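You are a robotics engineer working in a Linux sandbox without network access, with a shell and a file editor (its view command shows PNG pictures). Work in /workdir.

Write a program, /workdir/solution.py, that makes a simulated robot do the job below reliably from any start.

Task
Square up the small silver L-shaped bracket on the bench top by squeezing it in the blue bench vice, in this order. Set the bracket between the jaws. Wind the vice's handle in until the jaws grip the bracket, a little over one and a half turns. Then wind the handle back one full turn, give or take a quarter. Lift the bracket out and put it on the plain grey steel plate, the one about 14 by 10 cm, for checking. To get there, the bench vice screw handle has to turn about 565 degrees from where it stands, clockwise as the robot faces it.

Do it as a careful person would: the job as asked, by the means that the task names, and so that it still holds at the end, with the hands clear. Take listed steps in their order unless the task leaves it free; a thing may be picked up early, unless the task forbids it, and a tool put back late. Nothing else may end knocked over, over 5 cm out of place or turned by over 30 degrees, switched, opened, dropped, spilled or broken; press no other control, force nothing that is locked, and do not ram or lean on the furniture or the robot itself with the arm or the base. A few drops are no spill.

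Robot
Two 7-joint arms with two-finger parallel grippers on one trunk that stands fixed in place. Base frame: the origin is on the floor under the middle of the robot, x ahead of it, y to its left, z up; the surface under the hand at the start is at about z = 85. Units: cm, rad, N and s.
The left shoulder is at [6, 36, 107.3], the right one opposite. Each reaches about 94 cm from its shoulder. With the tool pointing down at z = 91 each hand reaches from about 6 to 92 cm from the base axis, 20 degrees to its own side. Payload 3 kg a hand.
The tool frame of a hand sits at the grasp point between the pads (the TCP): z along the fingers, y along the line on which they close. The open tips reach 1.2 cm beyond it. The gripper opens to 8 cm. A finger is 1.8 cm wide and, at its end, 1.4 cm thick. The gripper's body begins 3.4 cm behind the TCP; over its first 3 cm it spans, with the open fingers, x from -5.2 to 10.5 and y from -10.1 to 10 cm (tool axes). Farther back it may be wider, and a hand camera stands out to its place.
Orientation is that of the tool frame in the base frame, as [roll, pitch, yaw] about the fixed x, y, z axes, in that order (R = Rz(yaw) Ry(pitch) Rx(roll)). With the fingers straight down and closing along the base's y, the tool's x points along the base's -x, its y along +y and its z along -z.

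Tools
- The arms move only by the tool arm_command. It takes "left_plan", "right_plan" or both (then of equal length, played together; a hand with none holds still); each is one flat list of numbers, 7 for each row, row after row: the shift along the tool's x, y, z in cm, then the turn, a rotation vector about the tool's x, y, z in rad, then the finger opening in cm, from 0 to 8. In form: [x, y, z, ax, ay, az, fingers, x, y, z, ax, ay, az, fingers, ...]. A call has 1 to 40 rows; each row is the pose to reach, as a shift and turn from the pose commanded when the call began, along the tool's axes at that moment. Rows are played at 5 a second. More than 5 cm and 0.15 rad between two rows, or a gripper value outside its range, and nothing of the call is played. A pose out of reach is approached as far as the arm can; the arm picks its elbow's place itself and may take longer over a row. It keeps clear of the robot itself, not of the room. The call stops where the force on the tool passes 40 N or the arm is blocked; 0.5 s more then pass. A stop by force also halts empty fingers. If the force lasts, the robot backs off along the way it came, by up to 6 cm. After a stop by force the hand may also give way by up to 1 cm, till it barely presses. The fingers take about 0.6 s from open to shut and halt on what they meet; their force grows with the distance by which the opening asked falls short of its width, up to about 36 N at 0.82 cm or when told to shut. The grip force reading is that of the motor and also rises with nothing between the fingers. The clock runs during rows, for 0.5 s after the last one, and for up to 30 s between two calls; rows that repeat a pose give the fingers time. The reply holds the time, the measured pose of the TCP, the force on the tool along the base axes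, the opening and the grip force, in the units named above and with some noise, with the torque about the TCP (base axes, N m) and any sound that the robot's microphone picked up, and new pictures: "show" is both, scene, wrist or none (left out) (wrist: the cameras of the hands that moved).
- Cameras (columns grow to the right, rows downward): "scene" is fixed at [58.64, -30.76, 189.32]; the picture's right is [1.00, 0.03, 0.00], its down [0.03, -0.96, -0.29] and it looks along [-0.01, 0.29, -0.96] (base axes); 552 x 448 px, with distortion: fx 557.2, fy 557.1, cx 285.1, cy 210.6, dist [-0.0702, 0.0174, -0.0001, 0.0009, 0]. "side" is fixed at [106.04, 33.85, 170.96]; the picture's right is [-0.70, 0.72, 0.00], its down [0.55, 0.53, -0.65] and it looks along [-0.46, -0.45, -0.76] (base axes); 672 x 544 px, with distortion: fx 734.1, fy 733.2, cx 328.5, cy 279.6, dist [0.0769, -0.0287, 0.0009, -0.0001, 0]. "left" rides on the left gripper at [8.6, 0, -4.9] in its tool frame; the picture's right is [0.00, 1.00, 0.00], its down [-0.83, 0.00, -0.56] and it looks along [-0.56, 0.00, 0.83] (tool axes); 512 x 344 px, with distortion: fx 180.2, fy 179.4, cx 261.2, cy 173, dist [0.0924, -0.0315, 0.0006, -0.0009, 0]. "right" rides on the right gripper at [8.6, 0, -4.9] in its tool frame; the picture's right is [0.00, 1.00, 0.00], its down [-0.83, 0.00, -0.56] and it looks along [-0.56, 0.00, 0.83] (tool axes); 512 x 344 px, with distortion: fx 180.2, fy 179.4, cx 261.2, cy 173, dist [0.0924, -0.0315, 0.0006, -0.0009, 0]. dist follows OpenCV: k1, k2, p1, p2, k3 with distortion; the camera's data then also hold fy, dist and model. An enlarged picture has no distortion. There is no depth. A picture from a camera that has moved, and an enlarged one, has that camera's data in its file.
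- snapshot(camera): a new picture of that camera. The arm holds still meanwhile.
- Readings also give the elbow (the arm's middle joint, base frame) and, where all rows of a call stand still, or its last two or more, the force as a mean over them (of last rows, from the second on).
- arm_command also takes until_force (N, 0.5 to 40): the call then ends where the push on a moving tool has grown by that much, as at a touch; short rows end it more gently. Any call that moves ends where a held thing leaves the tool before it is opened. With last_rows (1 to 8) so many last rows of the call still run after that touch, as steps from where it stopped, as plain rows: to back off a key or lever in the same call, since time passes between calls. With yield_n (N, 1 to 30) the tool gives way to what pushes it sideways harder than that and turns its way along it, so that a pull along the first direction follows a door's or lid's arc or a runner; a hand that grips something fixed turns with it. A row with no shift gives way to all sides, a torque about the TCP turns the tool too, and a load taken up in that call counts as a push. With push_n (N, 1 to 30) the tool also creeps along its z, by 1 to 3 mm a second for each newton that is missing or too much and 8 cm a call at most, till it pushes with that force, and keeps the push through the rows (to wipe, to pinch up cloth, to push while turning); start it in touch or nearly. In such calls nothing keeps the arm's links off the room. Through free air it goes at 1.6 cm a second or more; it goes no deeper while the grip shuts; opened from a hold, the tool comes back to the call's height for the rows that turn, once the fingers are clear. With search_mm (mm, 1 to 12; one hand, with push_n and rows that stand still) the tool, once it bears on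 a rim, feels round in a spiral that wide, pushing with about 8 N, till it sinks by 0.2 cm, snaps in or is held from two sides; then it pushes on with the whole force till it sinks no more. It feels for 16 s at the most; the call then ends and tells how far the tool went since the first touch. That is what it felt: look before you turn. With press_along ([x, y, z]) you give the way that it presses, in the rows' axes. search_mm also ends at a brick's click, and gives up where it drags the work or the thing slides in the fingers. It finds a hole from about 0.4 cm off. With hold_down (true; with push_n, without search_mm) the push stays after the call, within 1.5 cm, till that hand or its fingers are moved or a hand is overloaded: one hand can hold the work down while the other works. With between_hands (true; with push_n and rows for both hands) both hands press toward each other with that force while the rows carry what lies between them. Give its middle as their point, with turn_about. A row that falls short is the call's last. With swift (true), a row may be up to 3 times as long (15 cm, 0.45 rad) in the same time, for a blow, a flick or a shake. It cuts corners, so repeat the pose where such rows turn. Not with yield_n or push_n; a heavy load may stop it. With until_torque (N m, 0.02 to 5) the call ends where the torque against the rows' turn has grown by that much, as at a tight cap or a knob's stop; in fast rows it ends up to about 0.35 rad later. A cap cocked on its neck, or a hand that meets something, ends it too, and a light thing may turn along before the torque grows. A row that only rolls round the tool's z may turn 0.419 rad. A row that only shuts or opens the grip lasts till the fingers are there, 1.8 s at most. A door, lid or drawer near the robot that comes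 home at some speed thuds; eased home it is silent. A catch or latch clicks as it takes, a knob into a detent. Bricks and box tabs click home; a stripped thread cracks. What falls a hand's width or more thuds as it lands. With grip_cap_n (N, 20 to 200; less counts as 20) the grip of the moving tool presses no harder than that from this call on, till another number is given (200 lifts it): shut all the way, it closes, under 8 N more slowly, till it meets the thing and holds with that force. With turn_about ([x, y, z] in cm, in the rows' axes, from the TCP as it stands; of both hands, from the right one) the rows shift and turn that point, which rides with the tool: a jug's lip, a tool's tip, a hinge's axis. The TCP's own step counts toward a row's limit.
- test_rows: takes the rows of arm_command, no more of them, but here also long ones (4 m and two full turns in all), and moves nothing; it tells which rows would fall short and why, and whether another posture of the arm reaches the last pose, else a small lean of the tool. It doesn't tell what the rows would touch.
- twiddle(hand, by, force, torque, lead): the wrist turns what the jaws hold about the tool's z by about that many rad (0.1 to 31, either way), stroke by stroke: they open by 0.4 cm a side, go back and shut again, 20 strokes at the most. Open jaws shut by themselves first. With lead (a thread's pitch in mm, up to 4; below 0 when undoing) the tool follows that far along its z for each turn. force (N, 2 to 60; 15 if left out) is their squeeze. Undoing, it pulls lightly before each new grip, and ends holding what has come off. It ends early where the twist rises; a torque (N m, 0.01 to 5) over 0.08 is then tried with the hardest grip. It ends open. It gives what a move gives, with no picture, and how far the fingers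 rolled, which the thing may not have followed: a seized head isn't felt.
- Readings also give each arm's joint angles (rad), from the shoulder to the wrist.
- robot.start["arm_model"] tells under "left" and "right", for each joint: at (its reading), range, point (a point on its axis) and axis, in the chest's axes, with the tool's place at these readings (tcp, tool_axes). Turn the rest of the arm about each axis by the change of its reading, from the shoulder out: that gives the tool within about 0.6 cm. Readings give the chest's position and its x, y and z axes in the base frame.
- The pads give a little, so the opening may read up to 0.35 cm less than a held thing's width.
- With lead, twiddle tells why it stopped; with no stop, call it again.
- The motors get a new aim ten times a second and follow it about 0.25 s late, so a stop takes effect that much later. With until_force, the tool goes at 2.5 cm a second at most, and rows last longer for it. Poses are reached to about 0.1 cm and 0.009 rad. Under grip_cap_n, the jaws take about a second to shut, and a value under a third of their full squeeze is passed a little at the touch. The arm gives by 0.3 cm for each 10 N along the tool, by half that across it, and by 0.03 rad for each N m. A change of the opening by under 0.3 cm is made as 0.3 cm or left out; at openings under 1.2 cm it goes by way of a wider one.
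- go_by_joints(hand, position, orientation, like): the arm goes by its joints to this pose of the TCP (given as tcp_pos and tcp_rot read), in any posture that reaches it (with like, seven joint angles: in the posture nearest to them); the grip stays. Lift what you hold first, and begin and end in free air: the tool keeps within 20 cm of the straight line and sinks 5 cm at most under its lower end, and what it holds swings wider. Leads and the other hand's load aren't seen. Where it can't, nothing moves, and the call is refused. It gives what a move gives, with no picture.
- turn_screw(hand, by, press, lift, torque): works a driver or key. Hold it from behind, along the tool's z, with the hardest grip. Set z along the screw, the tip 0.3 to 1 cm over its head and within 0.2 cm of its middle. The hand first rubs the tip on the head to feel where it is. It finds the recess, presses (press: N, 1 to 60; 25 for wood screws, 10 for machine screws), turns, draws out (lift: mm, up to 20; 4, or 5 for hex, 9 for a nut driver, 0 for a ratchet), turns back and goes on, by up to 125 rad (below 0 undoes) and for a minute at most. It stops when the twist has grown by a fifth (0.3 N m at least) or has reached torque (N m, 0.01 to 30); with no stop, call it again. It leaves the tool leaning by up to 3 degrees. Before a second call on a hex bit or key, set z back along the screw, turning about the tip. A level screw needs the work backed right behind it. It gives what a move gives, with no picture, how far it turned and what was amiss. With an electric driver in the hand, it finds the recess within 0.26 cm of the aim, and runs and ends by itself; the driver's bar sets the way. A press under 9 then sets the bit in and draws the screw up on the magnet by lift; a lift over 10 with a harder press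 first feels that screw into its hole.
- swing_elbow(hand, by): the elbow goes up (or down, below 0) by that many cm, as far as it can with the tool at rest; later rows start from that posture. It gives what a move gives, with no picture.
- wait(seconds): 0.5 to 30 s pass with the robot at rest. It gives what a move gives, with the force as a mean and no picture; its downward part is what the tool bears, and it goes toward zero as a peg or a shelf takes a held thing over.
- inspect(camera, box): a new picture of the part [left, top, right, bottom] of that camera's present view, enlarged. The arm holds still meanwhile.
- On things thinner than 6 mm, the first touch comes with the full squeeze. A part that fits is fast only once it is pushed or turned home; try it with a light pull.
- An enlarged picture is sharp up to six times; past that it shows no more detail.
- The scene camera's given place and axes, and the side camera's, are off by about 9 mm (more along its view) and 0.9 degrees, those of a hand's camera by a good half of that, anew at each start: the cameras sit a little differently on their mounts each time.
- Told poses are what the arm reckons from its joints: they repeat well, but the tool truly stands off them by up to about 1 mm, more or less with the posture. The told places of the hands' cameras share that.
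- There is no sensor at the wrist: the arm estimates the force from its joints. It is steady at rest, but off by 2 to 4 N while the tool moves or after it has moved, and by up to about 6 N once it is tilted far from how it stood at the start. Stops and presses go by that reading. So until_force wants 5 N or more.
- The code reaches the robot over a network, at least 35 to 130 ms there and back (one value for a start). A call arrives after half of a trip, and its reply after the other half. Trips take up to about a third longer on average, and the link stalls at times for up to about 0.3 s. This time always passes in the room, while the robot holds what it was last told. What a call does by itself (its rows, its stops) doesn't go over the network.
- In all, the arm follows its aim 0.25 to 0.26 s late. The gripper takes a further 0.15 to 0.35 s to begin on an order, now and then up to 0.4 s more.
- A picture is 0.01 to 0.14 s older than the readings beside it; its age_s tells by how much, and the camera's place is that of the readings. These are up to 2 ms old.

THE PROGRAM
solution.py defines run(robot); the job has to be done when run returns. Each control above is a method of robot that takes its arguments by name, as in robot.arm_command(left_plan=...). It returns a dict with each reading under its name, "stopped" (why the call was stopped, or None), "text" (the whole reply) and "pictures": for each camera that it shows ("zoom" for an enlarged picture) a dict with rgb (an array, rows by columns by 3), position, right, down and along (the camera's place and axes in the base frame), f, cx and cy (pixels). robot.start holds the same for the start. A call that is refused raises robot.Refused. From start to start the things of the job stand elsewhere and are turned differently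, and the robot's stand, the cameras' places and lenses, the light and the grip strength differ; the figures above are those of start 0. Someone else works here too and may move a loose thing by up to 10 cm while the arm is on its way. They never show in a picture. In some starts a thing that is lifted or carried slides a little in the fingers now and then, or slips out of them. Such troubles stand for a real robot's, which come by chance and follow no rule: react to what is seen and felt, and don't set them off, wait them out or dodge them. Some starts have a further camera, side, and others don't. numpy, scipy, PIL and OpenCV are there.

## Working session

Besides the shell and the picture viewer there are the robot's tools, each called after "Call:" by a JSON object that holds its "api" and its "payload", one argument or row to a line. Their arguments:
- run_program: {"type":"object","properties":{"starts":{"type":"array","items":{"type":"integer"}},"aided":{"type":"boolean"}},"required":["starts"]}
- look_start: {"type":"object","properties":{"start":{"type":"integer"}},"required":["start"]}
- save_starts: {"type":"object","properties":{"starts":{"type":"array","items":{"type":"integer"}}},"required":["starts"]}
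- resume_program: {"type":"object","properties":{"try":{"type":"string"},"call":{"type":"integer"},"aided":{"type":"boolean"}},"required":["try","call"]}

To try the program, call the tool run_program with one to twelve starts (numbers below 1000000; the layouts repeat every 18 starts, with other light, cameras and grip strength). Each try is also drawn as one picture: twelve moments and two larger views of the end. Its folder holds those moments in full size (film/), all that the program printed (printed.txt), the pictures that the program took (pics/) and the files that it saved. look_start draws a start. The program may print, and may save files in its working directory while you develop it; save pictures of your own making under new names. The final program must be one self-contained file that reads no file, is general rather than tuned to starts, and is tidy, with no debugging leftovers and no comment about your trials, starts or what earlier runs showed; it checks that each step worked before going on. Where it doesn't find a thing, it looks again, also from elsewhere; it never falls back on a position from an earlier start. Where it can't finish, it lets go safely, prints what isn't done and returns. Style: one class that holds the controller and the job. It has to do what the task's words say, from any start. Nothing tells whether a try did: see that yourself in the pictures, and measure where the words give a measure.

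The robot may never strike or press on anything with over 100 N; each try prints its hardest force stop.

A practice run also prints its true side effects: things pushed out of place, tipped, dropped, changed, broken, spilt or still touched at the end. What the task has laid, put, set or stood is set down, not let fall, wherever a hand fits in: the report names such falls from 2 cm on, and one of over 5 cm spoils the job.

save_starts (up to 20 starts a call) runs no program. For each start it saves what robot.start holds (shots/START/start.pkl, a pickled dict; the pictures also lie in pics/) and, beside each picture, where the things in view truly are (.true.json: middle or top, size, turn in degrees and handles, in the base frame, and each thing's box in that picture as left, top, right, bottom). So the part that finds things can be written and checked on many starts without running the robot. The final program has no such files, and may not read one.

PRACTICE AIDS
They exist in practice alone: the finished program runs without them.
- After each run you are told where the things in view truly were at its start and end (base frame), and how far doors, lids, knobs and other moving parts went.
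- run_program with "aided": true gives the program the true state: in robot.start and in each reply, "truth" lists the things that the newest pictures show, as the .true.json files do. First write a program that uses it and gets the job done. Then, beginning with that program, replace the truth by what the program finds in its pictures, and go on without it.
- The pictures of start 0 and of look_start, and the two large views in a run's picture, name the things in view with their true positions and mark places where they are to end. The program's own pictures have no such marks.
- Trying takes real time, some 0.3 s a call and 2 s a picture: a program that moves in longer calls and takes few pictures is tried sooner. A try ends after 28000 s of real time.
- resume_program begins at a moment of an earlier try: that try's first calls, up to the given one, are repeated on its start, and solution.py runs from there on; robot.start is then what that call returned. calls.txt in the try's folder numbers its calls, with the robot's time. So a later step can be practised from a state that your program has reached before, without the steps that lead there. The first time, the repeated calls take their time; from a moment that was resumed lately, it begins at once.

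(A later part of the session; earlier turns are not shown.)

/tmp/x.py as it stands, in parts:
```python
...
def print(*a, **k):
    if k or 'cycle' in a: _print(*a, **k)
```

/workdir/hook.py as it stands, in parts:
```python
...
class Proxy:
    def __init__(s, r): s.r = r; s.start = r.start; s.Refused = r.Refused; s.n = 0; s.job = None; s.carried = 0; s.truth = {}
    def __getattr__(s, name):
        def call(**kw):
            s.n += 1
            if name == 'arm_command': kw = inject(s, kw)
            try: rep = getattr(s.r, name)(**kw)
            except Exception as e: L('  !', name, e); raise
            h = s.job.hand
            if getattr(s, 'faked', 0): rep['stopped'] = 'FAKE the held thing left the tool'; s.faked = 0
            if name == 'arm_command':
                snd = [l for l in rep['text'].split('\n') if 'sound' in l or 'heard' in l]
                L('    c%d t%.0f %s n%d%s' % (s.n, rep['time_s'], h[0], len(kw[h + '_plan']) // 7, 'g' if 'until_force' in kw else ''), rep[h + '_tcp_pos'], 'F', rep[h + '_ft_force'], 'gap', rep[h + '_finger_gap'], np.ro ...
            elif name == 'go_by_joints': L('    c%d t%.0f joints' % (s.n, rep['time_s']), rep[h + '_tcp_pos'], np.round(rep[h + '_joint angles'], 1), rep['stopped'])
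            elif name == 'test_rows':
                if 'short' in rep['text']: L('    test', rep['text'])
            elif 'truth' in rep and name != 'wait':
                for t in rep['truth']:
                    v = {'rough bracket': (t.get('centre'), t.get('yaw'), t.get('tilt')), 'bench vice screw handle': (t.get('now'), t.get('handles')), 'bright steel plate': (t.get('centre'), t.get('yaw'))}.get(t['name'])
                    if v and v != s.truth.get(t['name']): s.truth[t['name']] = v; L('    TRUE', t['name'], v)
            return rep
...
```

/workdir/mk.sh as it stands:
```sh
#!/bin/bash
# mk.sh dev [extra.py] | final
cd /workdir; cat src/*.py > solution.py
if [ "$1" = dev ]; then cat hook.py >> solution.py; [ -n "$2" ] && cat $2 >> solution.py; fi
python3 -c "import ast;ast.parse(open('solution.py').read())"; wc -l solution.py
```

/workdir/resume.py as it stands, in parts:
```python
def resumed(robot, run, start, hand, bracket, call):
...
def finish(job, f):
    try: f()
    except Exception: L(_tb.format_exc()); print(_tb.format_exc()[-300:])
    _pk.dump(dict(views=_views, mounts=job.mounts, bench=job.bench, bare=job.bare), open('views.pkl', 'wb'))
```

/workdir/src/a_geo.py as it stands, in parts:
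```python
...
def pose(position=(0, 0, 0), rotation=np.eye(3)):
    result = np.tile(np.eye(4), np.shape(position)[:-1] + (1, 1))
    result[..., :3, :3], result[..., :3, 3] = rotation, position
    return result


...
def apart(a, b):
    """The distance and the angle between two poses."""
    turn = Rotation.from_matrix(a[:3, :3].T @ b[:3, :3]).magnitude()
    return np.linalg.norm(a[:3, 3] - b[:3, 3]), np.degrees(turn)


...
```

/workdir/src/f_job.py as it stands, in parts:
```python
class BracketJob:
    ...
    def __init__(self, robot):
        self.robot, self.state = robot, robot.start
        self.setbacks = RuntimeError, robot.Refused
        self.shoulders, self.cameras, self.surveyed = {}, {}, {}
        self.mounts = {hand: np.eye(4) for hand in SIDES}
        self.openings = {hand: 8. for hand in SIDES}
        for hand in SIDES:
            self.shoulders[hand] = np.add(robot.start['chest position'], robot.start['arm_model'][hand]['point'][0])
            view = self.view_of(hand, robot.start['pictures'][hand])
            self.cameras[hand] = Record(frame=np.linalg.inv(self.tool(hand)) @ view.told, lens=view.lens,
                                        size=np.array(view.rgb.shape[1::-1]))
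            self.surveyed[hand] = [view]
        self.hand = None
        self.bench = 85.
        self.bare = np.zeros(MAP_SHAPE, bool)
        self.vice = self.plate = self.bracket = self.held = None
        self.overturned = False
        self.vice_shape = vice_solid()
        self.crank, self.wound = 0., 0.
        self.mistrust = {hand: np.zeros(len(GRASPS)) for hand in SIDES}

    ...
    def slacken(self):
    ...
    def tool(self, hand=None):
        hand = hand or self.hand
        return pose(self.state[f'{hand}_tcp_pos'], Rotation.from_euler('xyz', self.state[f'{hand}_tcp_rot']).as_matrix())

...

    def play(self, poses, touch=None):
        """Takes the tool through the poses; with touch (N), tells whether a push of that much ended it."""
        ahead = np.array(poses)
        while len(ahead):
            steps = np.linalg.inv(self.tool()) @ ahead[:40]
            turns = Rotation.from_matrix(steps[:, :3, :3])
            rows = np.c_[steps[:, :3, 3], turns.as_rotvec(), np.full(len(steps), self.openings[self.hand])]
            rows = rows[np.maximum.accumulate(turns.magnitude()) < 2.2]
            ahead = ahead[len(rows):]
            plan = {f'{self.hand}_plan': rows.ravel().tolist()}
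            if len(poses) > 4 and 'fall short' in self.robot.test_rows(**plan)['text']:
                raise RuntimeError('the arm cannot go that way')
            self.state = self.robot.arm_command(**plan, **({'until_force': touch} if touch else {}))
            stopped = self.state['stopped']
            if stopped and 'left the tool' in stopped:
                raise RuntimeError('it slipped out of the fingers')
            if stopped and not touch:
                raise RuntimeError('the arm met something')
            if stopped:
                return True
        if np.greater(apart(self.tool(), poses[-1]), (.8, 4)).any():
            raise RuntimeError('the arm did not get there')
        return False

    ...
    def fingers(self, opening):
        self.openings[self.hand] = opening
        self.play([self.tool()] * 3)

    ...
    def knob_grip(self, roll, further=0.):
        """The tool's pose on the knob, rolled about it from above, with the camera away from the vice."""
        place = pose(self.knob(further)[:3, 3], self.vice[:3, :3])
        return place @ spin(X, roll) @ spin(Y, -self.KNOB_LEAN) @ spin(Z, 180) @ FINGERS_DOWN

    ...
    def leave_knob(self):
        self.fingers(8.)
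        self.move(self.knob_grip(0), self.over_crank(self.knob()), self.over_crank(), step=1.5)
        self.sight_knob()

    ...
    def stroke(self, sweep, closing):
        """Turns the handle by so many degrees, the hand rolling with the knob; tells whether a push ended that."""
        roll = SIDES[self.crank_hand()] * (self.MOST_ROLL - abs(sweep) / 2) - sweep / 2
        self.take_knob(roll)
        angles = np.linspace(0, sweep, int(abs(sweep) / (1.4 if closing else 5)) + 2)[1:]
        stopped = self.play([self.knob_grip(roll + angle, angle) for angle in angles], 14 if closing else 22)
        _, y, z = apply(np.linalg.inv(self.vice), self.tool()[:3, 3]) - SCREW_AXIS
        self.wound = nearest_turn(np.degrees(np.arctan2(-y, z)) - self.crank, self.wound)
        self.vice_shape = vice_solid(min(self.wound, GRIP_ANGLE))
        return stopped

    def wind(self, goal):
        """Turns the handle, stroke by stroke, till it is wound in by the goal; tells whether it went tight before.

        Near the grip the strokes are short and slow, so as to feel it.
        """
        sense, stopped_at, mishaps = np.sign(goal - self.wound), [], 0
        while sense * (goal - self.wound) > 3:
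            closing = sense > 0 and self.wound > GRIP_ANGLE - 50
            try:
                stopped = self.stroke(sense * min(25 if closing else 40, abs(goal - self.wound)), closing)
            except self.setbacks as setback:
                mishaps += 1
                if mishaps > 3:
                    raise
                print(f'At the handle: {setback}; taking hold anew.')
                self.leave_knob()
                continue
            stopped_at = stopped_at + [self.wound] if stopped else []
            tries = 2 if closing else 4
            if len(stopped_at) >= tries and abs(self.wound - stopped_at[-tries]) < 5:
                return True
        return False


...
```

```bash
cd /workdir; tail -32 runs/021_start108/log.txt | cut -c1-170; echo; grep -n -B7 -A8 "stopped.*40\|passed\|blocked" runs/021_start104/log.txt | cut -c1-260 | head -30; echo; grep -n -B7 -A6 "stopped.*40\|passed\|blocked" runs/021_start125/log.txt | cut -c1-260 | head -30
```

```text
    c134 t200 l n7 [52.28, 9.75, 105.88] F [4.1, 0.7, 0.8] gap 8.01 [ 0.3 -0.2  0.3  2.4 -0.2  0.6  0.7] 
< measure_crank (np.float64(-4.0), np.float64(-4.0), np.float64(307.6850613863182)) cpu0
    c137 t202 l n7 [52.21, 14.25, 101.41] F [1.8, -1.3, 1.3] gap 8.01 [ 0.2 -0.2  0.2  2.5 -0.3  0.5  0.7] 
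    c139 t205 l n9g [52.34, 14.22, 97.47] F [2.6, -0.3, 0.3] gap 8.01 [ 0.2 -0.1  0.2  2.5 -0.4  0.4  0.8] 
    c140 t206 l n4g [52.24, 14.32, 97.45] F [3.5, -1.8, 0.5] gap 8.01 [ 0.3 -0.1  0.2  2.6  0.2  0.2  0.3] 
    c141 t208 l n3 [52.27, 14.43, 97.49] F [3.2, 0.9, -0.1] gap 2.13 [ 0.3 -0.1  0.2  2.6  0.2  0.2  0.3] 
    c143 t211 l n9g [52.26, 11.41, 99.6] F [-2.1, 6.1, 2.6] gap 2.13 [ 0.3  0.1  0.4  2.3 -0.8  1.   1.1] 
    c144 t213 l n3 [52.26, 11.42, 99.61] F [1.7, -0.7, 0.7] gap 4.65 [ 0.3  0.1  0.4  2.3 -0.8  1.   1.1] 
    c146 t215 l n9g [52.25, 11.16, 99.6] F [0.6, 0.7, -0.8] gap 4.65 [ 0.3 -0.1  0.2  2.5  0.1  0.3  0.4] 
    c147 t217 l n3 [52.26, 11.16, 99.62] F [1.4, 1.0, -0.2] gap 2.1 [ 0.3 -0.1  0.2  2.5  0.1  0.3  0.4] 
    c149 t219 l n9g [52.22, 7.76, 99.33] F [-6.5, 3.2, 1.9] gap 2.13 [ 0.3  0.1  0.4  2.2 -0.8  1.1  1.1] 
    c150 t222 l n3 [52.22, 7.76, 99.33] F [1.7, 0.0, 2.0] gap 4.62 [ 0.3  0.1  0.4  2.2 -0.8  1.1  1.1] 
    c152 t224 l n9g [52.38, 7.59, 99.64] F [1.4, -0.6, -0.6] gap 4.62 [ 0.2 -0.   0.3  2.5  0.   0.3  0.6] 
    c153 t226 l n3 [52.37, 7.59, 99.6] F [1.0, -0.2, 0.3] gap 2.13 [ 0.2 -0.   0.3  2.5  0.   0.3  0.6] 
    c155 t228 l n9g [52.4, 5.03, 97.14] F [-0.8, 2.1, 4.9] gap 2.13 [ 0.4  0.2  0.4  2.1 -0.8  1.1  1.2] 
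    c156 t230 l n3 [52.4, 5.03, 97.13] F [1.1, -1.9, 2.1] gap 4.62 [ 0.4  0.2  0.4  2.1 -0.8  1.1  1.2] 
    c158 t232 l n9g [52.28, 4.78, 97.06] F [2.5, -0.4, -1.3] gap 4.62 [ 0.2  0.1  0.4  2.4 -0.1  0.3  0.7] 
    c159 t234 l n3 [52.28, 5.05, 96.86] F [2.9, 4.7, -0.8] gap 2.16 [ 0.2  0.1  0.4  2.4 -0.1  0.3  0.7] 
    c161 t236 l n9g [52.29, 4.54, 93.53] F [-4.4, 12.5, 1.7] gap 2.16 [ 0.4  0.3  0.3  2.1 -0.8  1.   1.2] 
    c162 t238 l n3 [52.29, 4.54, 93.53] F [1.0, -1.3, 1.7] gap 4.54 [ 0.4  0.3  0.3  2.1 -0.8  1.   1.2] 
    c164 t241 l n8g [52.33, 3.69, 93.68] F [3.6, 0.1, 0.0] gap 4.54 [ 0.2  0.2  0.4  2.4 -0.4  0.2  1. ] 
    c165 t242 l n3 [52.36, 4.58, 93.5] F [-2.1, 22.1, -0.1] gap 2.13 [ 0.1  0.2  0.4  2.4 -0.4  0.2  1. ] 
> leave_knob
    c166 t245 l n3 [52.36, 4.58, 93.5] F [4.1, -1.7, 0.2] gap 8.01 [ 0.1  0.2  0.4  2.4 -0.4  0.2  1. ] 
    c168 t250 l n19 [52.27, 8.83, 106.04] F [2.1, 0.1, -0.4] gap 8.01 [ 0.2 -0.2  0.3  2.4 -0.2  0.6  0.7] 
< X leave_knob the arm did not get there
< X wind the arm did not get there
> let_go
    c169 t251 l n3 [52.27, 8.82, 106.03] F [2.2, 0.1, -0.3] gap 8.01 [ 0.2 -0.2  0.3  2.4 -0.2  0.6  0.7] 
    c170 t252 l n3 [52.27, 8.82, 106.04] F [2.1, 0.0, -0.3] gap 8.01 [ 0.2 -0.2  0.3  2.4 -0.2  0.6  0.7] 
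    c172 t256 l n16 [53.92, 37.03, 116.12] F [1.6, 0.3, -1.3] gap 8.01 [ 0.1 -0.3 -0.1  2.1 -0.   1.3 -0. ] 
    c173 t257 joints [54.04, 37.02, 116.14] [ 0.1 -0.3 -0.1  2.1 -0.   1.3 -0. ] None

102-    c119 t181 l n9g [52.34, 15.54, 94.68] F [0.9, 3.1, -5.8] gap 2.12 [ 0.2  0.1  0.3  2.4 -0.9  0.9  1.1] 
103-    c120 t184 l n3 [52.34, 15.54, 94.68] F [0.9, -1.1, 0.7] gap 4.64 [ 0.2  0.1  0.3  2.4 -0.9  0.9  1.1] 
104-    c122 t186 l n9g [52.27, 15.16, 94.95] F [0.7, -0.8, 1.9] gap 4.64 [ 0.2 -0.   0.2  2.6  0.3  0.1  0.2] 
105-    c123 t188 l n3 [52.29, 15.55, 94.89] F [1.5, 8.4, -1.4] gap 2.15 [ 0.2 -0.   0.2  2.6  0.3  0.1  0.2] 
106-    c125 t190 l n9g [52.31, 14.14, 98.18] F [-3.0, 9.7, 3.6] gap 2.15 [ 0.2  0.   0.4  2.3 -0.8  0.9  1. ] 
107-    c126 t193 l n3 [52.31, 14.15, 98.18] F [-1.1, -1.5, 0.1] gap 4.55 [ 0.2  0.   0.4  2.3 -0.8  0.9  1. ] 
108-    c128 t195 l n9g [52.27, 13.47, 98.13] F [1.7, -3.0, 0.6] gap 4.55 [ 0.3 -0.1  0.2  2.6  0.2  0.2  0.3] 
109:    c129 t196 l n3 [52.32, 13.75, 98.21] F [1.9, -2.7, 0.3] gap 2.12 [ 0.3 -0.1  0.2  2.6  0.2  0.2  0.3] stopped in row 1 (left hand): the force on the tool passed its limit at 40 N (the readings are from after the 
110-> leave_knob
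111-    c130 t198 l n3 [52.32, 13.75, 98.2] F [1.7, -2.3, 0.3] gap 7.97 [ 0.3 -0.1  0.2  2.6  0.2  0.2  0.3] 
112-    c132 t202 l n15 [52.33, 9.94, 105.88] F [0.1, -2.7, -1.2] gap 7.97 [ 0.2 -0.2  0.3  2.4 -0.2  0.6  0.7] 
113-< measure_crank (np.float64(4.0), np.float64(-2.0), np.float64(313.70673255017334)) cpu0
114-< measure_vice [81.98  9.97 84.9 ] [0.  0.  0.1] cpu0
115-    c135 t204 l n7 [52.29, 9.93, 105.96] F [1.0, -3.1, 0.0] gap 7.97 [ 0.2 -0.2  0.3  2.4 -0.2  0.6  0.7] 
116-< measure_crank (np.float64(4.0), np.float64(-2.0), np.float64(313.70673255017334)) cpu0
117-    c138 t207 l n7 [52.26, 13.96, 102.01] F [2.2, -2.3, 1.4] gap 7.97 [ 0.2 -0.2  0.3  2.5 -0.2  0.5  0.7] 

132-    c146 t224 l n9g [57.22, 20.53, 94.42] F [-7.7, -0.7, -4.9] gap 2.12 [ 0.4  0.1  0.   2.3 -0.9  0.8  1. ] 
133-    c147 t226 l n3 [57.22, 20.53, 94.42] F [-0.5, 0.4, -0.2] gap 4.62 [ 0.4  0.1  0.   2.3 -0.9  0.8  1. ] 
134-    c149 t228 l n9g [57.6, 20.5, 94.62] F [-0.1, -1.1, 1.1] gap 4.62 [ 0.1  0.1  0.2  2.5  0.4  0.2 -0. ] 
135-    c150 t230 l n3 [57.57, 20.59, 94.62] F [-0.7, 1.1, 0.7] gap 2.16 [ 0.1  0.1  0.2  2.5  0.4  0.2 -0. ] 
136-    c152 t233 l n9g [57.54, 19.39, 97.94] F [3.3, 5.2, -1.8] gap 2.14 [ 0.3  0.1  0.1  2.3 -0.8  0.8  1. ] 
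137-    c153 t235 l n3 [57.54, 19.39, 97.95] F [0.1, 1.3, 1.1] gap 4.64 [ 0.3  0.1  0.1  2.3 -0.8  0.8  1. ] 
138-    c155 t237 l n9g [57.18, 19.0, 97.93] F [-0.2, -1.1, 1.4] gap 4.64 [ 0.3 -0.   0.1  2.5  0.3  0.3  0.1] 
139:    c156 t238 l n3 [57.19, 19.3, 97.95] F [-1.3, -0.7, 1.3] gap 2.14 [ 0.3 -0.   0.1  2.5  0.3  0.3  0.1] stopped in row 1 (left hand): the force on the tool passed its limit at 40 N (the readings are from after the 
140-> leave_knob
141-    c157 t240 l n3 [57.19, 19.28, 97.95] F [-1.6, -1.1, 1.7] gap 8.01 [ 0.3 -0.   0.1  2.5  0.3  0.3  0.1] 
142-    c159 t244 l n15 [57.43, 15.05, 105.89] F [-0.1, -0.2, 0.8] gap 8.01 [ 0.3 -0.1  0.1  2.3 -0.2  0.6  0.6] 
143-< measure_crank (np.float64(0.0), np.float64(0.0), np.float64(308.8791498197676)) cpu0
144-< measure_vice [87.04 15.   84.96] [ 0.   0.  -0.1] cpu0
145-    c162 t246 l n7 [57.34, 15.04, 105.99] F [-0.5, -0.4, 0.3] gap 8.01 [ 0.3 -0.1  0.1  2.3 -0.2  0.6  0.6] 
```

View /workdir/runs/021_start108/film.png

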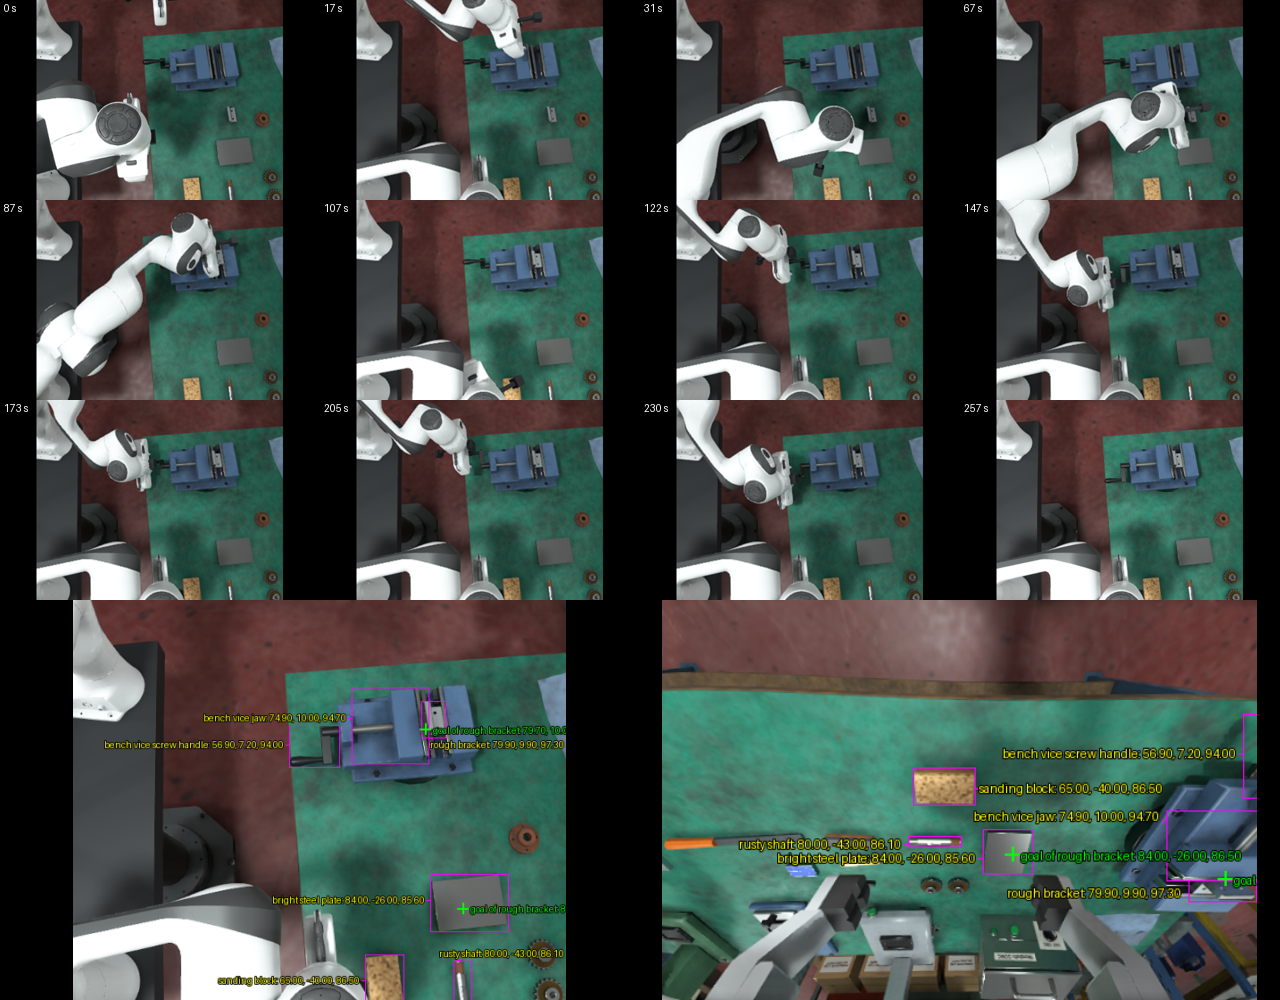

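```bash
cd /workdir && ls runs/021_start108; sed -n 160,166p runs/021_start108/calls.txt | cut -c1-400; grep -h measure_vice runs/021_start1{08,04,25,03}/log.txt; cat resume.py
```

```text
calls.txt
film
film.png
log.txt
pics
printed.txt
solution.py
views.pkl
160 234.0 s test_rows
161 236.4 s arm_command
162 238.4 s arm_command
163 238.5 s test_rows
164 240.7 s arm_command
165 242.4 s arm_command
166 245.2 s arm_command
< measure_vice [82.04  9.85 85.04] [0. 0. 0.] cpu1
< measure_vice [82.03  9.92 85.04] [ 0.   0.  -0.1] cpu0
< measure_vice [82.02  9.86 84.93] [0.  0.  0.3] cpu0
< measure_vice [81.99  9.85 84.88] [0.  0.  0.3] cpu0
< measure_vice [82.01  9.97 84.96] [ 0.  0. -0.] cpu1
< measure_vice [81.96  9.99 84.95] [ 0.   0.  -0.1] cpu0
< measure_vice [82.02  9.98 84.93] [0.  0.  0.1] cpu0
< measure_vice [81.98  9.97 84.9 ] [0.  0.  0.1] cpu0
< measure_vice [87.05 14.98 84.87] [ 0.   0.  -0.1] cpu1
< measure_vice [87.09 14.99 84.92] [ 0.  0. -0.] cpu0
< measure_vice [87.08 15.   84.91] [ 0.  0. -0.] cpu0
< measure_vice [87.04 15.   84.96] [ 0.   0.  -0.1] cpu0
< measure_vice [82.11  9.9  84.93] [0. 0. 0.] cpu1
< measure_vice [82.04  9.91 85.  ] [ 0.   0.  -0.2] cpu0
< measure_vice [82.08  9.93 84.97] [0. 0. 0.] cpu0


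def resumed(robot, run, start, hand, bracket, call):
    p = Proxy(robot); now = robot.start
    p.start = _pk.load(open('/workdir/shots/%d/start.pkl' % start, 'rb'))
    job = Dev(p); p.job = job; job.state = now; job.hand = hand
    D = _pk.load(open('/workdir/runs/%s/views.pkl' % run, 'rb'))
    job.mounts, job.bench, job.bare = D['mounts'], D['bench'], D['bare']
    last = [v for v in D['views'] if v['call'] <= call][-1]
    job.vice, job.plate, job.bracket = last['vice'], last['plate'], bracket
    job.wound = last['wound']; job.crank = last['ang'] - last['wound']; job.vice_shape = vice_solid(min(job.wound, GRIP_ANGLE))
    for v in D['views'][2:12]: job.surveyed[v['hand']].append(make_view(v['pic'], v['tool'], v['gap'], D['mounts'][v['hand']]))
    return job
def finish(job, f):
    try: f()
    except Exception: L(_tb.format_exc()); print(_tb.format_exc()[-300:])
    _pk.dump(dict(views=_views, mounts=job.mounts, bench=job.bench, bare=job.bare), open('views.pkl', 'wb'))
```

```bash
cd /workdir && grep -n -B6 -A3 "^> wind 625" runs/021_start108/log.txt | cut -c1-150
python3 - <<'E'
s=open('hook.py').read()
s=s.replace("""            if name == 'arm_command':
                snd =""","""            if name in ('arm_command', 'go_by_joints'):
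                T = pose(rep[h + '_tcp_pos'], Rotation.from_euler('xyz', rep[h + '_tcp_rot']).as_matrix())
                C = s.cmd.get(h)
                if name == 'arm_command' and C is not None and not rep['stopped']:
                    r = np.array(kw[h + '_plan'][-7:]); C = C @ pose(r[:3], Rotation.from_rotvec(r[3:6]).as_matrix())
                else: C = T
                s.cmd[h] = C; off = 'off %s %.1f' % ((T - C)[:3, 3], apart(T, C)[1])
            if name == 'arm_command':
                snd =""").replace("s.truth = {}\n","s.truth = {}; s.cmd = {}\n",1).replace("rep[h + '_tcp_pos'], 'F',","rep[h + '_tcp_pos'], off, 'F',")
open('hook.py','w').write(s)
E
(cat resume.py; cat <<'E'
def run(robot):
    job = resumed(robot, '021_start108', 0, 'right', pose((79.6, 9.8, 97.25)), 70)
    job.crank = -4.
    def f():
        job.wind(625)
    finish(job, f)
E
) > /tmp/x.py; ./mk.sh dev /tmp/x.py
```

```text
62-> examine 
63-    c65 t99 r n11 [69.81, 4.93, 107.8] F [-1.0, -0.5, -0.3] gap 8.01 [ 0.3  0.4  0.4  1.6 -0.5  0.6 -2.6] 
64-    c68 t102 r n9 [74.8, 8.04, 106.74] F [0.1, -2.0, -0.9] gap 8.01 [ 0.3  0.7  0.3  1.3 -0.5  0.7 -2.6] 
65-    polish br 1 [21, 20] 0.80 [79.55  9.69 97.28] [ 0.5 -0.2  0.4]
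66-< examine (True, '[79.55  9.69 97.28] [0.  0.  0.4]', '') cpu1
67-< arrived True cpu0
68:> wind 625
69-    c71 t108 r n23 [54.23, -37.09, 116.25] F [-0.3, -0.3, 0.0] gap 8.01 [-0.3 -0.2  0.2  2.1  0.   1.3 -3.6] 
70-    c72 t113 joints [54.0, -37.0, 116.05] [-0.  -0.3 -0.   2.1 -0.   1.3 -0. ] None
71-< measure_vice [82.02  9.86 84.93] [0.  0.  0.3] cpu0
1257 solution.py
```

Call:
{"api": "resume_program", "payload": {
  "try": "021_start108",
  "call": 70
}}

```text
start 108: the program ran to its end; ended at 234 s after 87 calls; force stops 0; side effects: none; picture: runs/022_start108/film.png
truly, at the start (base frame, cm): rough bracket middle [85.0, -11.0, 87.0], turned 90.0 degrees; bench vice top [79.7, 10.0, 95.3], turned -90.0 degrees; bench vice screw handle middle [56.9, 10.0, 97.3], turned to -0.0 degrees (shut 0.0, open 360.0); bright steel plate middle [84.0, -26.0, 85.6], turned -180.0 degrees; bench vice jaw middle [74.4, 10.0, 94.7], slid to -0.0 (shut 1.1, open -5.0); sanding block middle [65.0, -40.0, 86.5], turned 90.0 degrees
truly, at the end (base frame, cm): rough bracket middle [79.9, 9.9, 97.3], turned 90.0 degrees; bench vice top [79.7, 10.0, 95.3], turned -90.0 degrees; bench vice screw handle middle [56.9, 7.3, 93.8], turned to 465.0 degrees (shut 0.0, open 360.0); bright steel plate middle [84.0, -26.0, 85.6], turned -180.0 degrees; bench vice jaw middle [74.9, 10.0, 94.7], slid to 0.52 (shut 1.1, open -5.0); sanding block middle [65.0, -40.0, 86.5], turned 90.0 degrees; rusty shaft middle [80.0, -43.0, 86.1], turned 90.0 degrees
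truly, parts that move: bench vice screw handle turns from 0 (shut) to 360 (open) degrees: -0 at the start, -1.5 to 467.7 on the way, 465 at the end; bench vice jaw slides from 11 (shut) to -50 (open) mm: -0 at the start, -0 to 5.2 on the way, 5.2 at the end; ultrasonic bath timer dial turns from 0 (shut) to 60 (open) degrees: 0 at the start, 0 to 0 on the way, 0 at the end; ultrasonic bath start button slides from 0 (shut) to 4 (open) mm: -0 at the start, -0 to -0 on the way, -0 at the end; ultrasonic bath lid turns from 0 (shut) to 105 (open) degrees: -0 at the start, -0 to -0 on the way, -0 at the end
At the handle: the arm did not get there; taking hold anew.
^^^^^^^^^^^^^^^^^^^^^^^
  File "solution.py", line 687, in move
    return self.play(poses[1:] + poses[-1:], touch)
           ~~~~~~~~~^^^^^^^^^^^^^^^^^^^^^^^^^^^^^^^
  File "solution.py", line 680, in play
    raise RuntimeError('the arm did not get there')
RuntimeError: the arm did not get there
```

```bash
cd /workdir && grep "^    c[0-9]\|^[<>]" runs/022_start108/log.txt | sed 's/  */ /g; s/\] gap \([0-9.]*\) \[[^]]*\]/] gap \1/' | cut -c1-125 | head -70
```

```text
> wind 625
 c2 t108 r n23 [54.22, -37.05, 116.23] off [0. 0. 0.] 0.0 F [-0.3, -0.5, 0.6] gap 8.01 
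 c3 t113 joints [54.01, -36.98, 116.16] [ 0. -0.3 -0. 2.1 -0. 1.3 -0. ] None
< measure_vice [82.03 9.85 84.92] [0. 0. 0.2] cpu0
 c5 t118 l n16 [52.31, 9.74, 105.94] off [0. 0. 0.] 0.0 F [3.1, 0.1, -0.4] gap 8.01 
< measure_crank (np.float64(0.0), -4.0, 0.0) cpu0
 c8 t119 l n5 [52.34, 10.18, 103.86] off [ 0.01 0.04 -0.05] 0.1 F [2.0, -0.8, -0.1] gap 8.01 
 c10 t122 l n9g [52.32, 10.12, 99.91] off [ 0.01 0.02 -0.05] 0.3 F [1.7, 1.1, 0.6] gap 8.01 
 c11 t123 l n4g [52.29, 10.15, 99.94] off [-0.03 0.03 -0.01] 0.5 F [2.9, -0.1, -0.2] gap 8.01 
 c12 t126 l n3 [52.37, 10.16, 99.99] off [0.05 0.04 0.04] 0.2 F [3.1, -1.7, 1.5] gap 2.13 
 c14 t128 l n9g [52.33, 6.69, 98.93] off [0.03 0.21 0.08] 0.8 F [0.9, 3.9, 5.6] gap 2.13 
 c15 t130 l n3 [52.33, 6.51, 98.83] off [ 0.03 0.03 -0.02] 0.1 F [1.4, 1.0, 3.2] gap 4.62 
 c17 t132 l n9g [52.32, 6.62, 98.97] off [ 0.02 -0.01 -0.02] 0.4 F [2.2, -1.0, 0.5] gap 4.62 
 c18 t134 l n3 [52.33, 6.66, 98.94] off [ 0.03 0.03 -0.05] 0.3 F [1.5, 2.3, 0.4] gap 2.16 
 c20 t136 l n9g [52.32, 4.62, 95.91] off [ 0. 0.19 -0.06] 0.7 F [-2.2, 3.6, 1.5] gap 2.16 
 c21 t138 l n3 [52.31, 4.49, 95.98] off [-0.01 0.06 0.01] 0.3 F [1.4, -0.8, 0.7] gap 4.54 
 c23 t140 l n9g [52.4, 4.39, 95.91] off [ 0.05 -0.02 -0.03] 0.3 F [1.2, -0.6, -0.6] gap 4.54 
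 c24 t142 l n3 [52.39, 4.66, 95.77] off [ 0.04 0.25 -0.17] 0.2 F [1.5, 2.8, -0.4] gap 2.1 
 c26 t144 l n9g [52.37, 4.99, 92.22] off [ 0.05 0.53 -0.15] 0.4 F [-2.8, 10.0, 2.4] gap 2.1 
 c27 t146 l n3 [52.37, 5.0, 92.22] off [ 0.05 0.54 -0.15] 0.4 F [0.1, -2.0, 2.4] gap 4.62 
 c29 t148 l n8g [52.29, 4.24, 92.22] off [ 0. 0.02 -0.04] 0.4 F [2.3, -0.6, -0.8] gap 4.62 
 c30 t150 l n3 [52.36, 4.75, 92.33] off [0.07 0.53 0.07] 0.1 F [-1.2, 13.2, 5.0] gap 2.13 
 c32 t152 l n9g [52.33, 7.21, 89.52] off [0.06 0.33 0.14] 0.8 F [-2.4, 8.7, 9.6] gap 2.1 
 c33 t154 l n3 [52.33, 7.22, 89.52] off [0.06 0.34 0.14] 0.8 F [0.9, -1.1, 2.8] gap 4.62 
 c35 t157 l n8g [52.31, 6.89, 89.36] off [ 0.03 0.01 -0.04] 0.4 F [2.6, -1.9, -1.4] gap 4.62 
 c36 t158 l n3 [52.31, 6.87, 89.38] off [ 0.03 -0.01 -0.02] 0.4 F [3.6, -2.1, -0.6] gap 2.13 
 c38 t161 l n9g [52.28, 10.93, 88.55] off [ 0.01 -0.03 -0.52] 0.8 F [3.9, -5.8, -6.2] gap 2.13 
 c39 t163 l n3 [52.29, 10.93, 88.55] off [ 0.02 -0.03 -0.52] 0.8 F [0.9, -1.3, 0.8] gap 4.65 
 c41 t165 l n9g [52.37, 10.93, 89.52] off [ 0.06 0.05 -0.03] 0.2 F [2.1, -1.0, -0.2] gap 4.65 
 c42 t167 l n3 [52.38, 10.92, 89.54] off [ 0.07 0.04 -0.01] 0.2 F [2.1, -1.9, 0.3] gap 2.13 
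 c44 t169 l n9g [52.33, 13.81, 91.17] off [ 0.1 -0.2 0.19] 0.5 F [3.9, -5.8, 1.8] gap 2.13 
 c45 t171 l n3 [52.33, 13.81, 91.17] off [ 0.1 -0.2 0.19] 0.5 F [1.0, -0.8, -0.1] gap 4.62 
 c47 t174 l n9g [52.28, 14.3, 90.76] off [ 0.06 0.06 -0.03] 0.3 F [3.1, -0.8, 0.7] gap 4.62 
 c48 t175 l n3 [52.28, 14.15, 90.9] off [ 0.06 -0.09 0.11] 0.5 F [4.2, -5.8, 1.1] gap 2.1 
 c50 t178 l n9g [52.28, 15.48, 94.34] off [ 0.03 0.13 -0.1 ] 0.6 F [-0.5, -1.1, -2.3] gap 2.1 
 c51 t179 l n3 [52.26, 15.42, 94.48] off [0.01 0.07 0.04] 0.5 F [1.2, 0.4, 0.2] gap 4.59 
 c53 t182 l n9g [52.4, 15.18, 94.3] off [ 0.1 -0. 0. ] 0.4 F [3.0, 1.0, -0.4] gap 4.59 
 c54 t183 l n3 [52.42, 15.49, 94.13] off [ 0.12 0.31 -0.17] 0.3 F [1.2, 7.8, 1.0] gap 2.13 
 c56 t186 l n9g [52.37, 14.34, 97.81] off [ 0.17 0.64 -0.25] 0.7 F [4.8, 11.5, -1.0] gap 2.13 
 c57 t188 l n3 [52.37, 14.34, 97.81] off [ 0.17 0.64 -0.25] 0.7 F [1.7, -0.5, 0.7] gap 4.62 
 c59 t190 l n9g [52.21, 13.58, 97.9] off [ 0.07 0.04 -0.04] 0.3 F [2.1, -0.8, -0.4] gap 4.62 
 c60 t192 l n3 [52.24, 13.83, 97.98] off [0.1 0.29 0.04] 0.1 F [2.1, 5.2, 2.1] gap 2.13 
 c62 t195 l n9g [52.25, 10.79, 99.61] off [ 0.02 0.04 -0.12] 0.4 F [1.6, -3.5, -2.2] gap 2.13 
 c63 t197 l n3 [52.25, 10.79, 99.61] off [ 0.02 0.04 -0.12] 0.4 F [1.6, -1.1, 1.5] gap 4.62 
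 c65 t199 l n9g [52.32, 10.84, 99.91] off [ 0.01 0.05 -0.03] 0.3 F [2.4, 0.3, -1.3] gap 4.62 
 c66 t201 l n3 [52.33, 10.84, 99.93] off [ 0.02 0.05 -0.01] 0.3 F [2.6, -0.1, -0.3] gap 2.13 
 c68 t203 l n9g [52.33, 7.3, 99.33] off [0.01 0.24 0.07] 0.8 F [-0.7, 5.4, 5.4] gap 2.1 
 c69 t205 l n3 [52.33, 7.29, 99.33] off [0.01 0.23 0.07] 0.8 F [0.6, 0.5, 2.6] gap 4.62 
 c71 t208 l n9g [52.33, 7.14, 99.25] off [ 0.01 0.07 -0.02] 0.3 F [2.5, 0.0, 0.2] gap 4.62 
 c72 t209 l n3 [52.33, 7.16, 99.2] off [ 0.01 0.09 -0.07] 0.3 F [2.3, -0.3, 1.1] gap 2.16 
 c74 t212 l n9g [52.36, 4.95, 96.56] off [ 0.03 0.34 -0.12] 0.9 F [-1.2, 6.4, 1.8] gap 2.13 
 c75 t214 l n3 [52.36, 4.95, 96.56] off [ 0.03 0.34 -0.12] 0.8 F [2.5, 0.8, 1.8] gap 4.65 
 c77 t216 l n9g [52.35, 4.4, 96.75] off [ 0.03 0.01 -0.03] 0.4 F [2.2, -0.9, 0.1] gap 4.65 
 c78 t218 l n3 [52.38, 4.85, 96.45] off [ 0.06 0.46 -0.33] 0.4 F [0.5, 8.8, -0.1] gap 2.13 
 c80 t220 l n9g [52.35, 4.71, 92.95] off [ 0.05 0.71 -0.29] 0.6 F [-0.1, 13.7, 2.2] gap 2.16 
 c81 t222 l n3 [52.35, 4.72, 92.95] off [ 0.05 0.72 -0.29] 0.5 F [2.6, -0.5, 2.3] gap 4.65 
 c83 t225 l n8g [52.38, 3.78, 93.13] off [ 0.08 0.03 -0.04] 0.3 F [3.6, 0.3, -0.4] gap 4.65 
 c84 t226 l n3 [52.45, 4.69, 93.09] off [ 0.15 0.94 -0.08] 0.7 F [-0.9, 21.5, 3.1] gap 2.13 
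> leave_knob
 c85 t229 l n3 [52.46, 4.69, 93.09] off [ 0.16 0.94 -0.08] 0.7 F [2.7, -0.8, 1.2] gap 8.01 
 c87 t234 l n19 [52.19, 8.89, 105.97] off [ 0.05 0.04 -0.02] 0.2 F [1.5, -0.8, 0.5] gap 8.01 
< X leave_knob the arm did not get there
< X wind the arm did not get there
```

```bash
cd /workdir && python3 - <<'E'
def sub(f,a,b):
    s=open(f).read(); assert s.count(a)==1,(f,a,s.count(a)); open(f,'w').write(s.replace(a,b))
j='src/f_job.py'
sub(j,"        self.hand = None\n        self.bench","        self.hand, self.lag = None, np.eye(4)\n        self.bench")
sub(j,'''    def play(self, poses, touch=None):
        """Takes the tool through the poses; with touch (N), tells whether a push of that much ended it."""
        ahead = np.array(poses)
        while len(ahead):
            steps = np.linalg.inv(self.tool()) @ ahead[:40]
''','''    def play(self, poses, touch=None, bound=False):
        """Takes the tool through the poses; with touch (N), tells whether a push of that much ended it.

        Rows count from the pose commanded. A tool bound by what it grips stays off that pose, by the lag.
        """
        ahead = np.array(poses)
        while len(ahead):
            steps = np.linalg.inv(self.tool() @ self.lag) @ ahead[:40]
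''')
sub(j,'''            ahead = ahead[len(rows):]
''','''            commanded, ahead = ahead[len(rows) - 1], ahead[len(rows):]
''')
sub(j,'''            stopped = self.state['stopped']
''','''            stopped = self.state['stopped']
            self.lag = np.linalg.inv(self.tool()) @ commanded if bound and not stopped else np.eye(4)
''')
sub(j,"self.play([self.tool()] * 3)","self.play([self.tool() @ self.lag] * 3, bound=True)")
sub(j,"        stopped = self.play([self.knob_grip(roll + angle, angle) for angle in angles], 14 if closing else 22)\n",
"        poses = [self.knob_grip(roll + angle, angle) for angle in angles]\n        stopped = self.play(poses, 14 if closing else 22, bound=True)\n")
sub(j,'''        sense, stopped_at, mishaps = np.sign(goal - self.wound), [], 0
''','''        sense, stopped_at, mishaps, holding_on = np.sign(goal - self.wound), [], 0, True
''')
sub(j,'''            try:
                stopped = self.stroke(sense * min(25 if closing else 40, abs(goal - self.wound)), closing)
            except self.setbacks as setback:
                mishaps += 1
                if mishaps > 3:
                    raise
                print(f'At the handle: {setback}; taking hold anew.')
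                self.leave_knob()
                continue
''','''            try:
                if not holding_on:
                    self.leave_knob()
                holding_on = True
                stopped = self.stroke(sense * min(25 if closing else 40, abs(goal - self.wound)), closing)
            except self.setbacks as setback:
                mishaps, holding_on = mishaps + 1, False
                if mishaps > 6:
                    raise
                print(f'At the handle: {setback}; taking hold anew.')
                continue
''')
E
sed -i 's/holding_on/in_order/g' src/f_job.py
(cat resume.py; cat <<'E'
def run(robot):
    job = resumed(robot, '021_start108', 0, 'right', pose((79.6, 9.8, 97.25)), 70)
    job.crank = -4.
    def f():
        job.wind(625); job.slacken()
    finish(job, f)
E
) > /tmp/x.py; ./mk.sh dev /tmp/x.py
```

```text
1264 solution.py
```

Call:
{"api": "resume_program", "payload": {
  "try": "021_start108",
  "call": 70
}}

```text
start 108: the program ran to its end; ended at 358 s after 175 calls; force stops 0; side effects: none; picture: runs/023_start108/film.png
truly, at the start (base frame, cm): rough bracket middle [85.0, -11.0, 87.0], turned 90.0 degrees; bench vice top [79.7, 10.0, 95.3], turned -90.0 degrees; bench vice screw handle middle [56.9, 10.0, 97.3], turned to -0.0 degrees (shut 0.0, open 360.0); bright steel plate middle [84.0, -26.0, 85.6], turned -180.0 degrees; bench vice jaw middle [74.4, 10.0, 94.7], slid to -0.0 (shut 1.1, open -5.0); sanding block middle [65.0, -40.0, 86.5], turned 90.0 degrees
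truly, at the end (base frame, cm): rough bracket middle [80.0, 9.9, 97.3], turned 90.0 degrees; bench vice top [79.7, 10.0, 95.3], turned -90.0 degrees; bench vice screw handle middle [56.9, 11.7, 92.2], turned to 216.9 degrees (shut 0.0, open 360.0); bright steel plate middle [84.0, -26.0, 85.6], turned -180.0 degrees; sanding block middle [65.0, -40.0, 86.5], turned 90.0 degrees; bench vice jaw middle [74.6, 10.0, 94.7], slid to 0.24 (shut 1.1, open -5.0); rusty shaft middle [80.0, -43.0, 86.1], turned 90.0 degrees
truly, parts that move: bench vice screw handle turns from 0 (shut) to 360 (open) degrees: -0 at the start, -1.5 to 576.6 on the way, 216.9 at the end; bench vice jaw slides from 11 (shut) to -50 (open) mm: -0 at the start, -0 to 6.4 on the way, 2.4 at the end; ultrasonic bath timer dial turns from 0 (shut) to 60 (open) degrees: 0 at the start, 0 to 0 on the way, 0 at the end
```

```bash
cd /workdir && grep "^    c[0-9]\|^[<>]" runs/023_start108/log.txt | sed 's/  */ /g; s/\] gap \([0-9.]*\) \[[^]]*\]/] gap \1/' | cut -c1-125 | awk 'NR>44' | head -48
```

```text
 c65 t200 l n9g [52.38, 10.95, 99.78] off [ 0.07 0.04 -0.08] 0.3 F [1.6, -0.6, -0.6] gap 4.62 
 c66 t202 l n3 [52.39, 10.95, 99.81] off [ 0.08 0.04 -0.05] 0.3 F [1.9, -0.7, -0.7] gap 2.1 
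 c68 t204 l n9g [52.35, 7.41, 99.29] off [ 0.06 0.28 -0.07] 0.5 F [1.4, 4.8, 2.0] gap 2.1 
 c69 t206 l n3 [52.35, 7.41, 99.29] off [ 0.06 0.28 -0.07] 0.5 F [2.7, -0.5, 2.0] gap 4.62 
 c71 t209 l n9g [52.33, 7.36, 99.45] off [ 0.04 0.03 -0.01] 0.3 F [1.6, -0.5, 0.6] gap 4.62 
 c72 t210 l n3 [52.33, 7.36, 99.43] off [ 0.04 0.03 -0.03] 0.2 F [1.4, 0.4, 1.2] gap 2.16 
 c74 t213 l n9g [52.3, 4.89, 96.73] off [-0.01 0.17 0.05] 1.0 F [-5.0, 2.4, 1.9] gap 2.13 
 c75 t215 l n3 [52.29, 4.89, 96.72] off [-0.02 0.17 0.04] 1.1 F [0.1, -1.3, 0.8] gap 4.62 
 c77 t217 l n9g [52.31, 4.78, 96.72] off [ 0. 0.02 -0.06] 0.5 F [-0.1, 0.4, -0.5] gap 4.62 
 c78 t219 l n3 [52.31, 4.91, 96.63] off [ 0. 0.15 -0.15] 0.3 F [1.2, 1.6, -0.2] gap 2.16 
 c80 t221 l n9g [52.31, 4.68, 93.0] off [-0.02 0.27 -0.09] 0.5 F [-3.1, 4.4, 2.4] gap 2.16 
 c81 t223 l n3 [52.31, 4.69, 93.0] off [-0.02 0.28 -0.09] 0.5 F [1.9, -1.1, 2.3] gap 4.54 
 c83 t226 l n8g [52.37, 4.41, 92.96] off [ 0.04 -0.03 -0.04] 0.3 F [2.2, -0.4, 1.0] gap 4.54 
 c84 t227 l n3 [52.41, 4.71, 92.9] off [ 0.08 0.27 -0.1 ] 0.4 F [0.9, 4.8, 0.8] gap 2.1 
 c86 t230 l n9g [52.38, 6.96, 89.86] off [ 0.09 0.27 -0.07] 0.7 F [-0.2, 5.7, 3.7] gap 2.1 
 c87 t232 l n3 [52.38, 6.97, 89.86] off [ 0.09 0.28 -0.07] 0.7 F [1.4, -1.1, 1.7] gap 4.62 
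 c89 t234 l n8g [52.32, 6.88, 89.76] off [ 0.03 -0.04 -0.02] 0.3 F [1.8, -0.8, 0.4] gap 4.62 
 c90 t236 l n3 [52.32, 6.88, 89.76] off [ 0.03 -0.04 -0.02] 0.3 F [1.7, -1.1, 0.4] gap 2.13 
 c92 t238 l n9g [52.31, 10.62, 88.86] off [ 0.03 0.01 -0.14] 0.4 F [-1.5, -1.7, 0.4] gap 2.13 
 c93 t240 l n3 [52.31, 10.64, 88.86] off [ 0.03 0.03 -0.14] 0.3 F [2.2, -1.2, 0.8] gap 4.62 
 c95 t242 l n6g [52.35, 10.63, 88.94] off [ 0.07 -0.01 -0.06] 0.4 F [2.7, -0.7, 0.4] gap 4.62 
 c96 t244 l n3 [52.35, 10.63, 88.94] off [ 0.07 -0.01 -0.06] 0.4 F [2.4, -0.4, 0.4] gap 2.13 
 c98 t248 l n18g [52.32, 12.83, 89.67] off [ 0.08 -0. -0.25] 0.6 F [-1.4, -1.7, -5.6] gap 2.1 
 c99 t251 l n3 [52.32, 12.83, 89.67] off [ 0.08 -0. -0.25] 0.6 F [2.1, -2.1, 0.4] gap 4.62 
 c101 t252 l n6g [52.3, 12.72, 89.84] off [ 0.06 -0.04 -0.03] 0.5 F [1.9, -1.8, -0.8] gap 4.62 
 c102 t254 l n3 [52.3, 12.72, 89.84] off [ 0.06 -0.04 -0.03] 0.4 F [1.8, -0.3, -0.4] gap 2.1 
 c104 t257 l n18g [52.31, 13.24, 90.27] off [0. 0. 0.] 0.0 F [3.4, -3.3, 2.8] gap 2.13 stopped in row 10 (left hand): the for
 c105 t258 l n3 [52.32, 13.39, 90.16] off [ 0.01 0.15 -0.11] 1.2 F [2.1, -1.1, 2.4] gap 4.65 
 c106 t260 l n4g [52.34, 13.45, 90.08] off [ 0.02 0.16 -0.13] 1.2 F [3.1, 0.2, 1.7] gap 4.65 
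 c107 t261 l n3 [52.32, 13.27, 90.08] off [ 0. -0.02 -0.13] 1.1 F [2.2, -4.0, 0.4] gap 2.1 
 c109 t263 l n18g [52.35, 13.25, 90.16] off [0. 0. 0.] 0.0 F [2.0, -2.1, 0.8] gap 2.1 stopped in row 5 (left hand): the force
< wind (True, np.float64(583.355269827446)) cpu1
> wind 223.35526982744602
 c110 t264 l n3 [52.36, 13.27, 90.16] off [0.01 0.02 0. ] 0.5 F [1.3, 0.0, 0.6] gap 4.62 
 c112 t266 l n5g [52.34, 13.29, 90.2] off [0.02 0.05 0.03] 0.6 F [2.5, -0.8, 1.5] gap 4.62 
 c113 t268 l n3 [52.34, 13.21, 90.14] off [ 0.02 -0.03 -0.03] 0.5 F [2.0, -2.3, 1.7] gap 2.13 
 c115 t270 l n9g [52.38, 9.62, 89.15] off [ 0.07 -0.01 0.22] 0.8 F [3.9, 1.0, 7.4] gap 2.13 
 c116 t272 l n3 [52.38, 9.62, 89.15] off [ 0.07 -0.01 0.22] 0.8 F [3.2, 0.1, 1.3] gap 4.62 
 c118 t274 l n9g [52.29, 9.55, 88.89] off [-0.02 -0. -0.04] 0.7 F [1.1, -1.4, 1.4] gap 4.62 
 c119 t276 l n3 [52.3, 9.53, 88.89] off [-0.01 -0.02 -0.04] 0.7 F [0.8, -1.5, 0.7] gap 2.13 
 c121 t279 l n9g [52.36, 6.18, 90.38] off [0.01 0.05 0. ] 1.1 F [1.3, 1.5, 3.7] gap 2.1 
 c122 t281 l n3 [52.36, 6.18, 90.38] off [0.01 0.05 0. ] 1.0 F [1.3, -0.5, 0.8] gap 4.62 
 c124 t283 l n9g [52.41, 6.15, 90.33] off [ 0.06 0.02 -0.05] 0.9 F [2.0, 0.0, 0.9] gap 4.62 
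 c125 t285 l n3 [52.41, 6.26, 90.42] off [0.06 0.13 0.04] 0.9 F [-0.5, 2.0, 3.0] gap 2.13 
 c127 t287 l n9g [52.44, 4.55, 93.58] off [ 0.14 0.2 -0.1 ] 1.1 F [6.8, 4.4, -0.5] gap 2.13 
 c128 t289 l n3 [52.44, 4.56, 93.57] off [ 0.14 0.21 -0.11] 1.2 F [3.5, 0.3, -0.7] gap 4.62 
 c130 t292 l n9g [52.3, 4.31, 93.55] off [ 0. -0.05 -0.07] 0.8 F [1.1, -0.2, 1.4] gap 4.62 
 c131 t293 l n3 [52.3, 4.59, 93.51] off [ 0. 0.23 -0.11] 0.9 F [0.9, 6.4, 1.8] gap 2.16 
```

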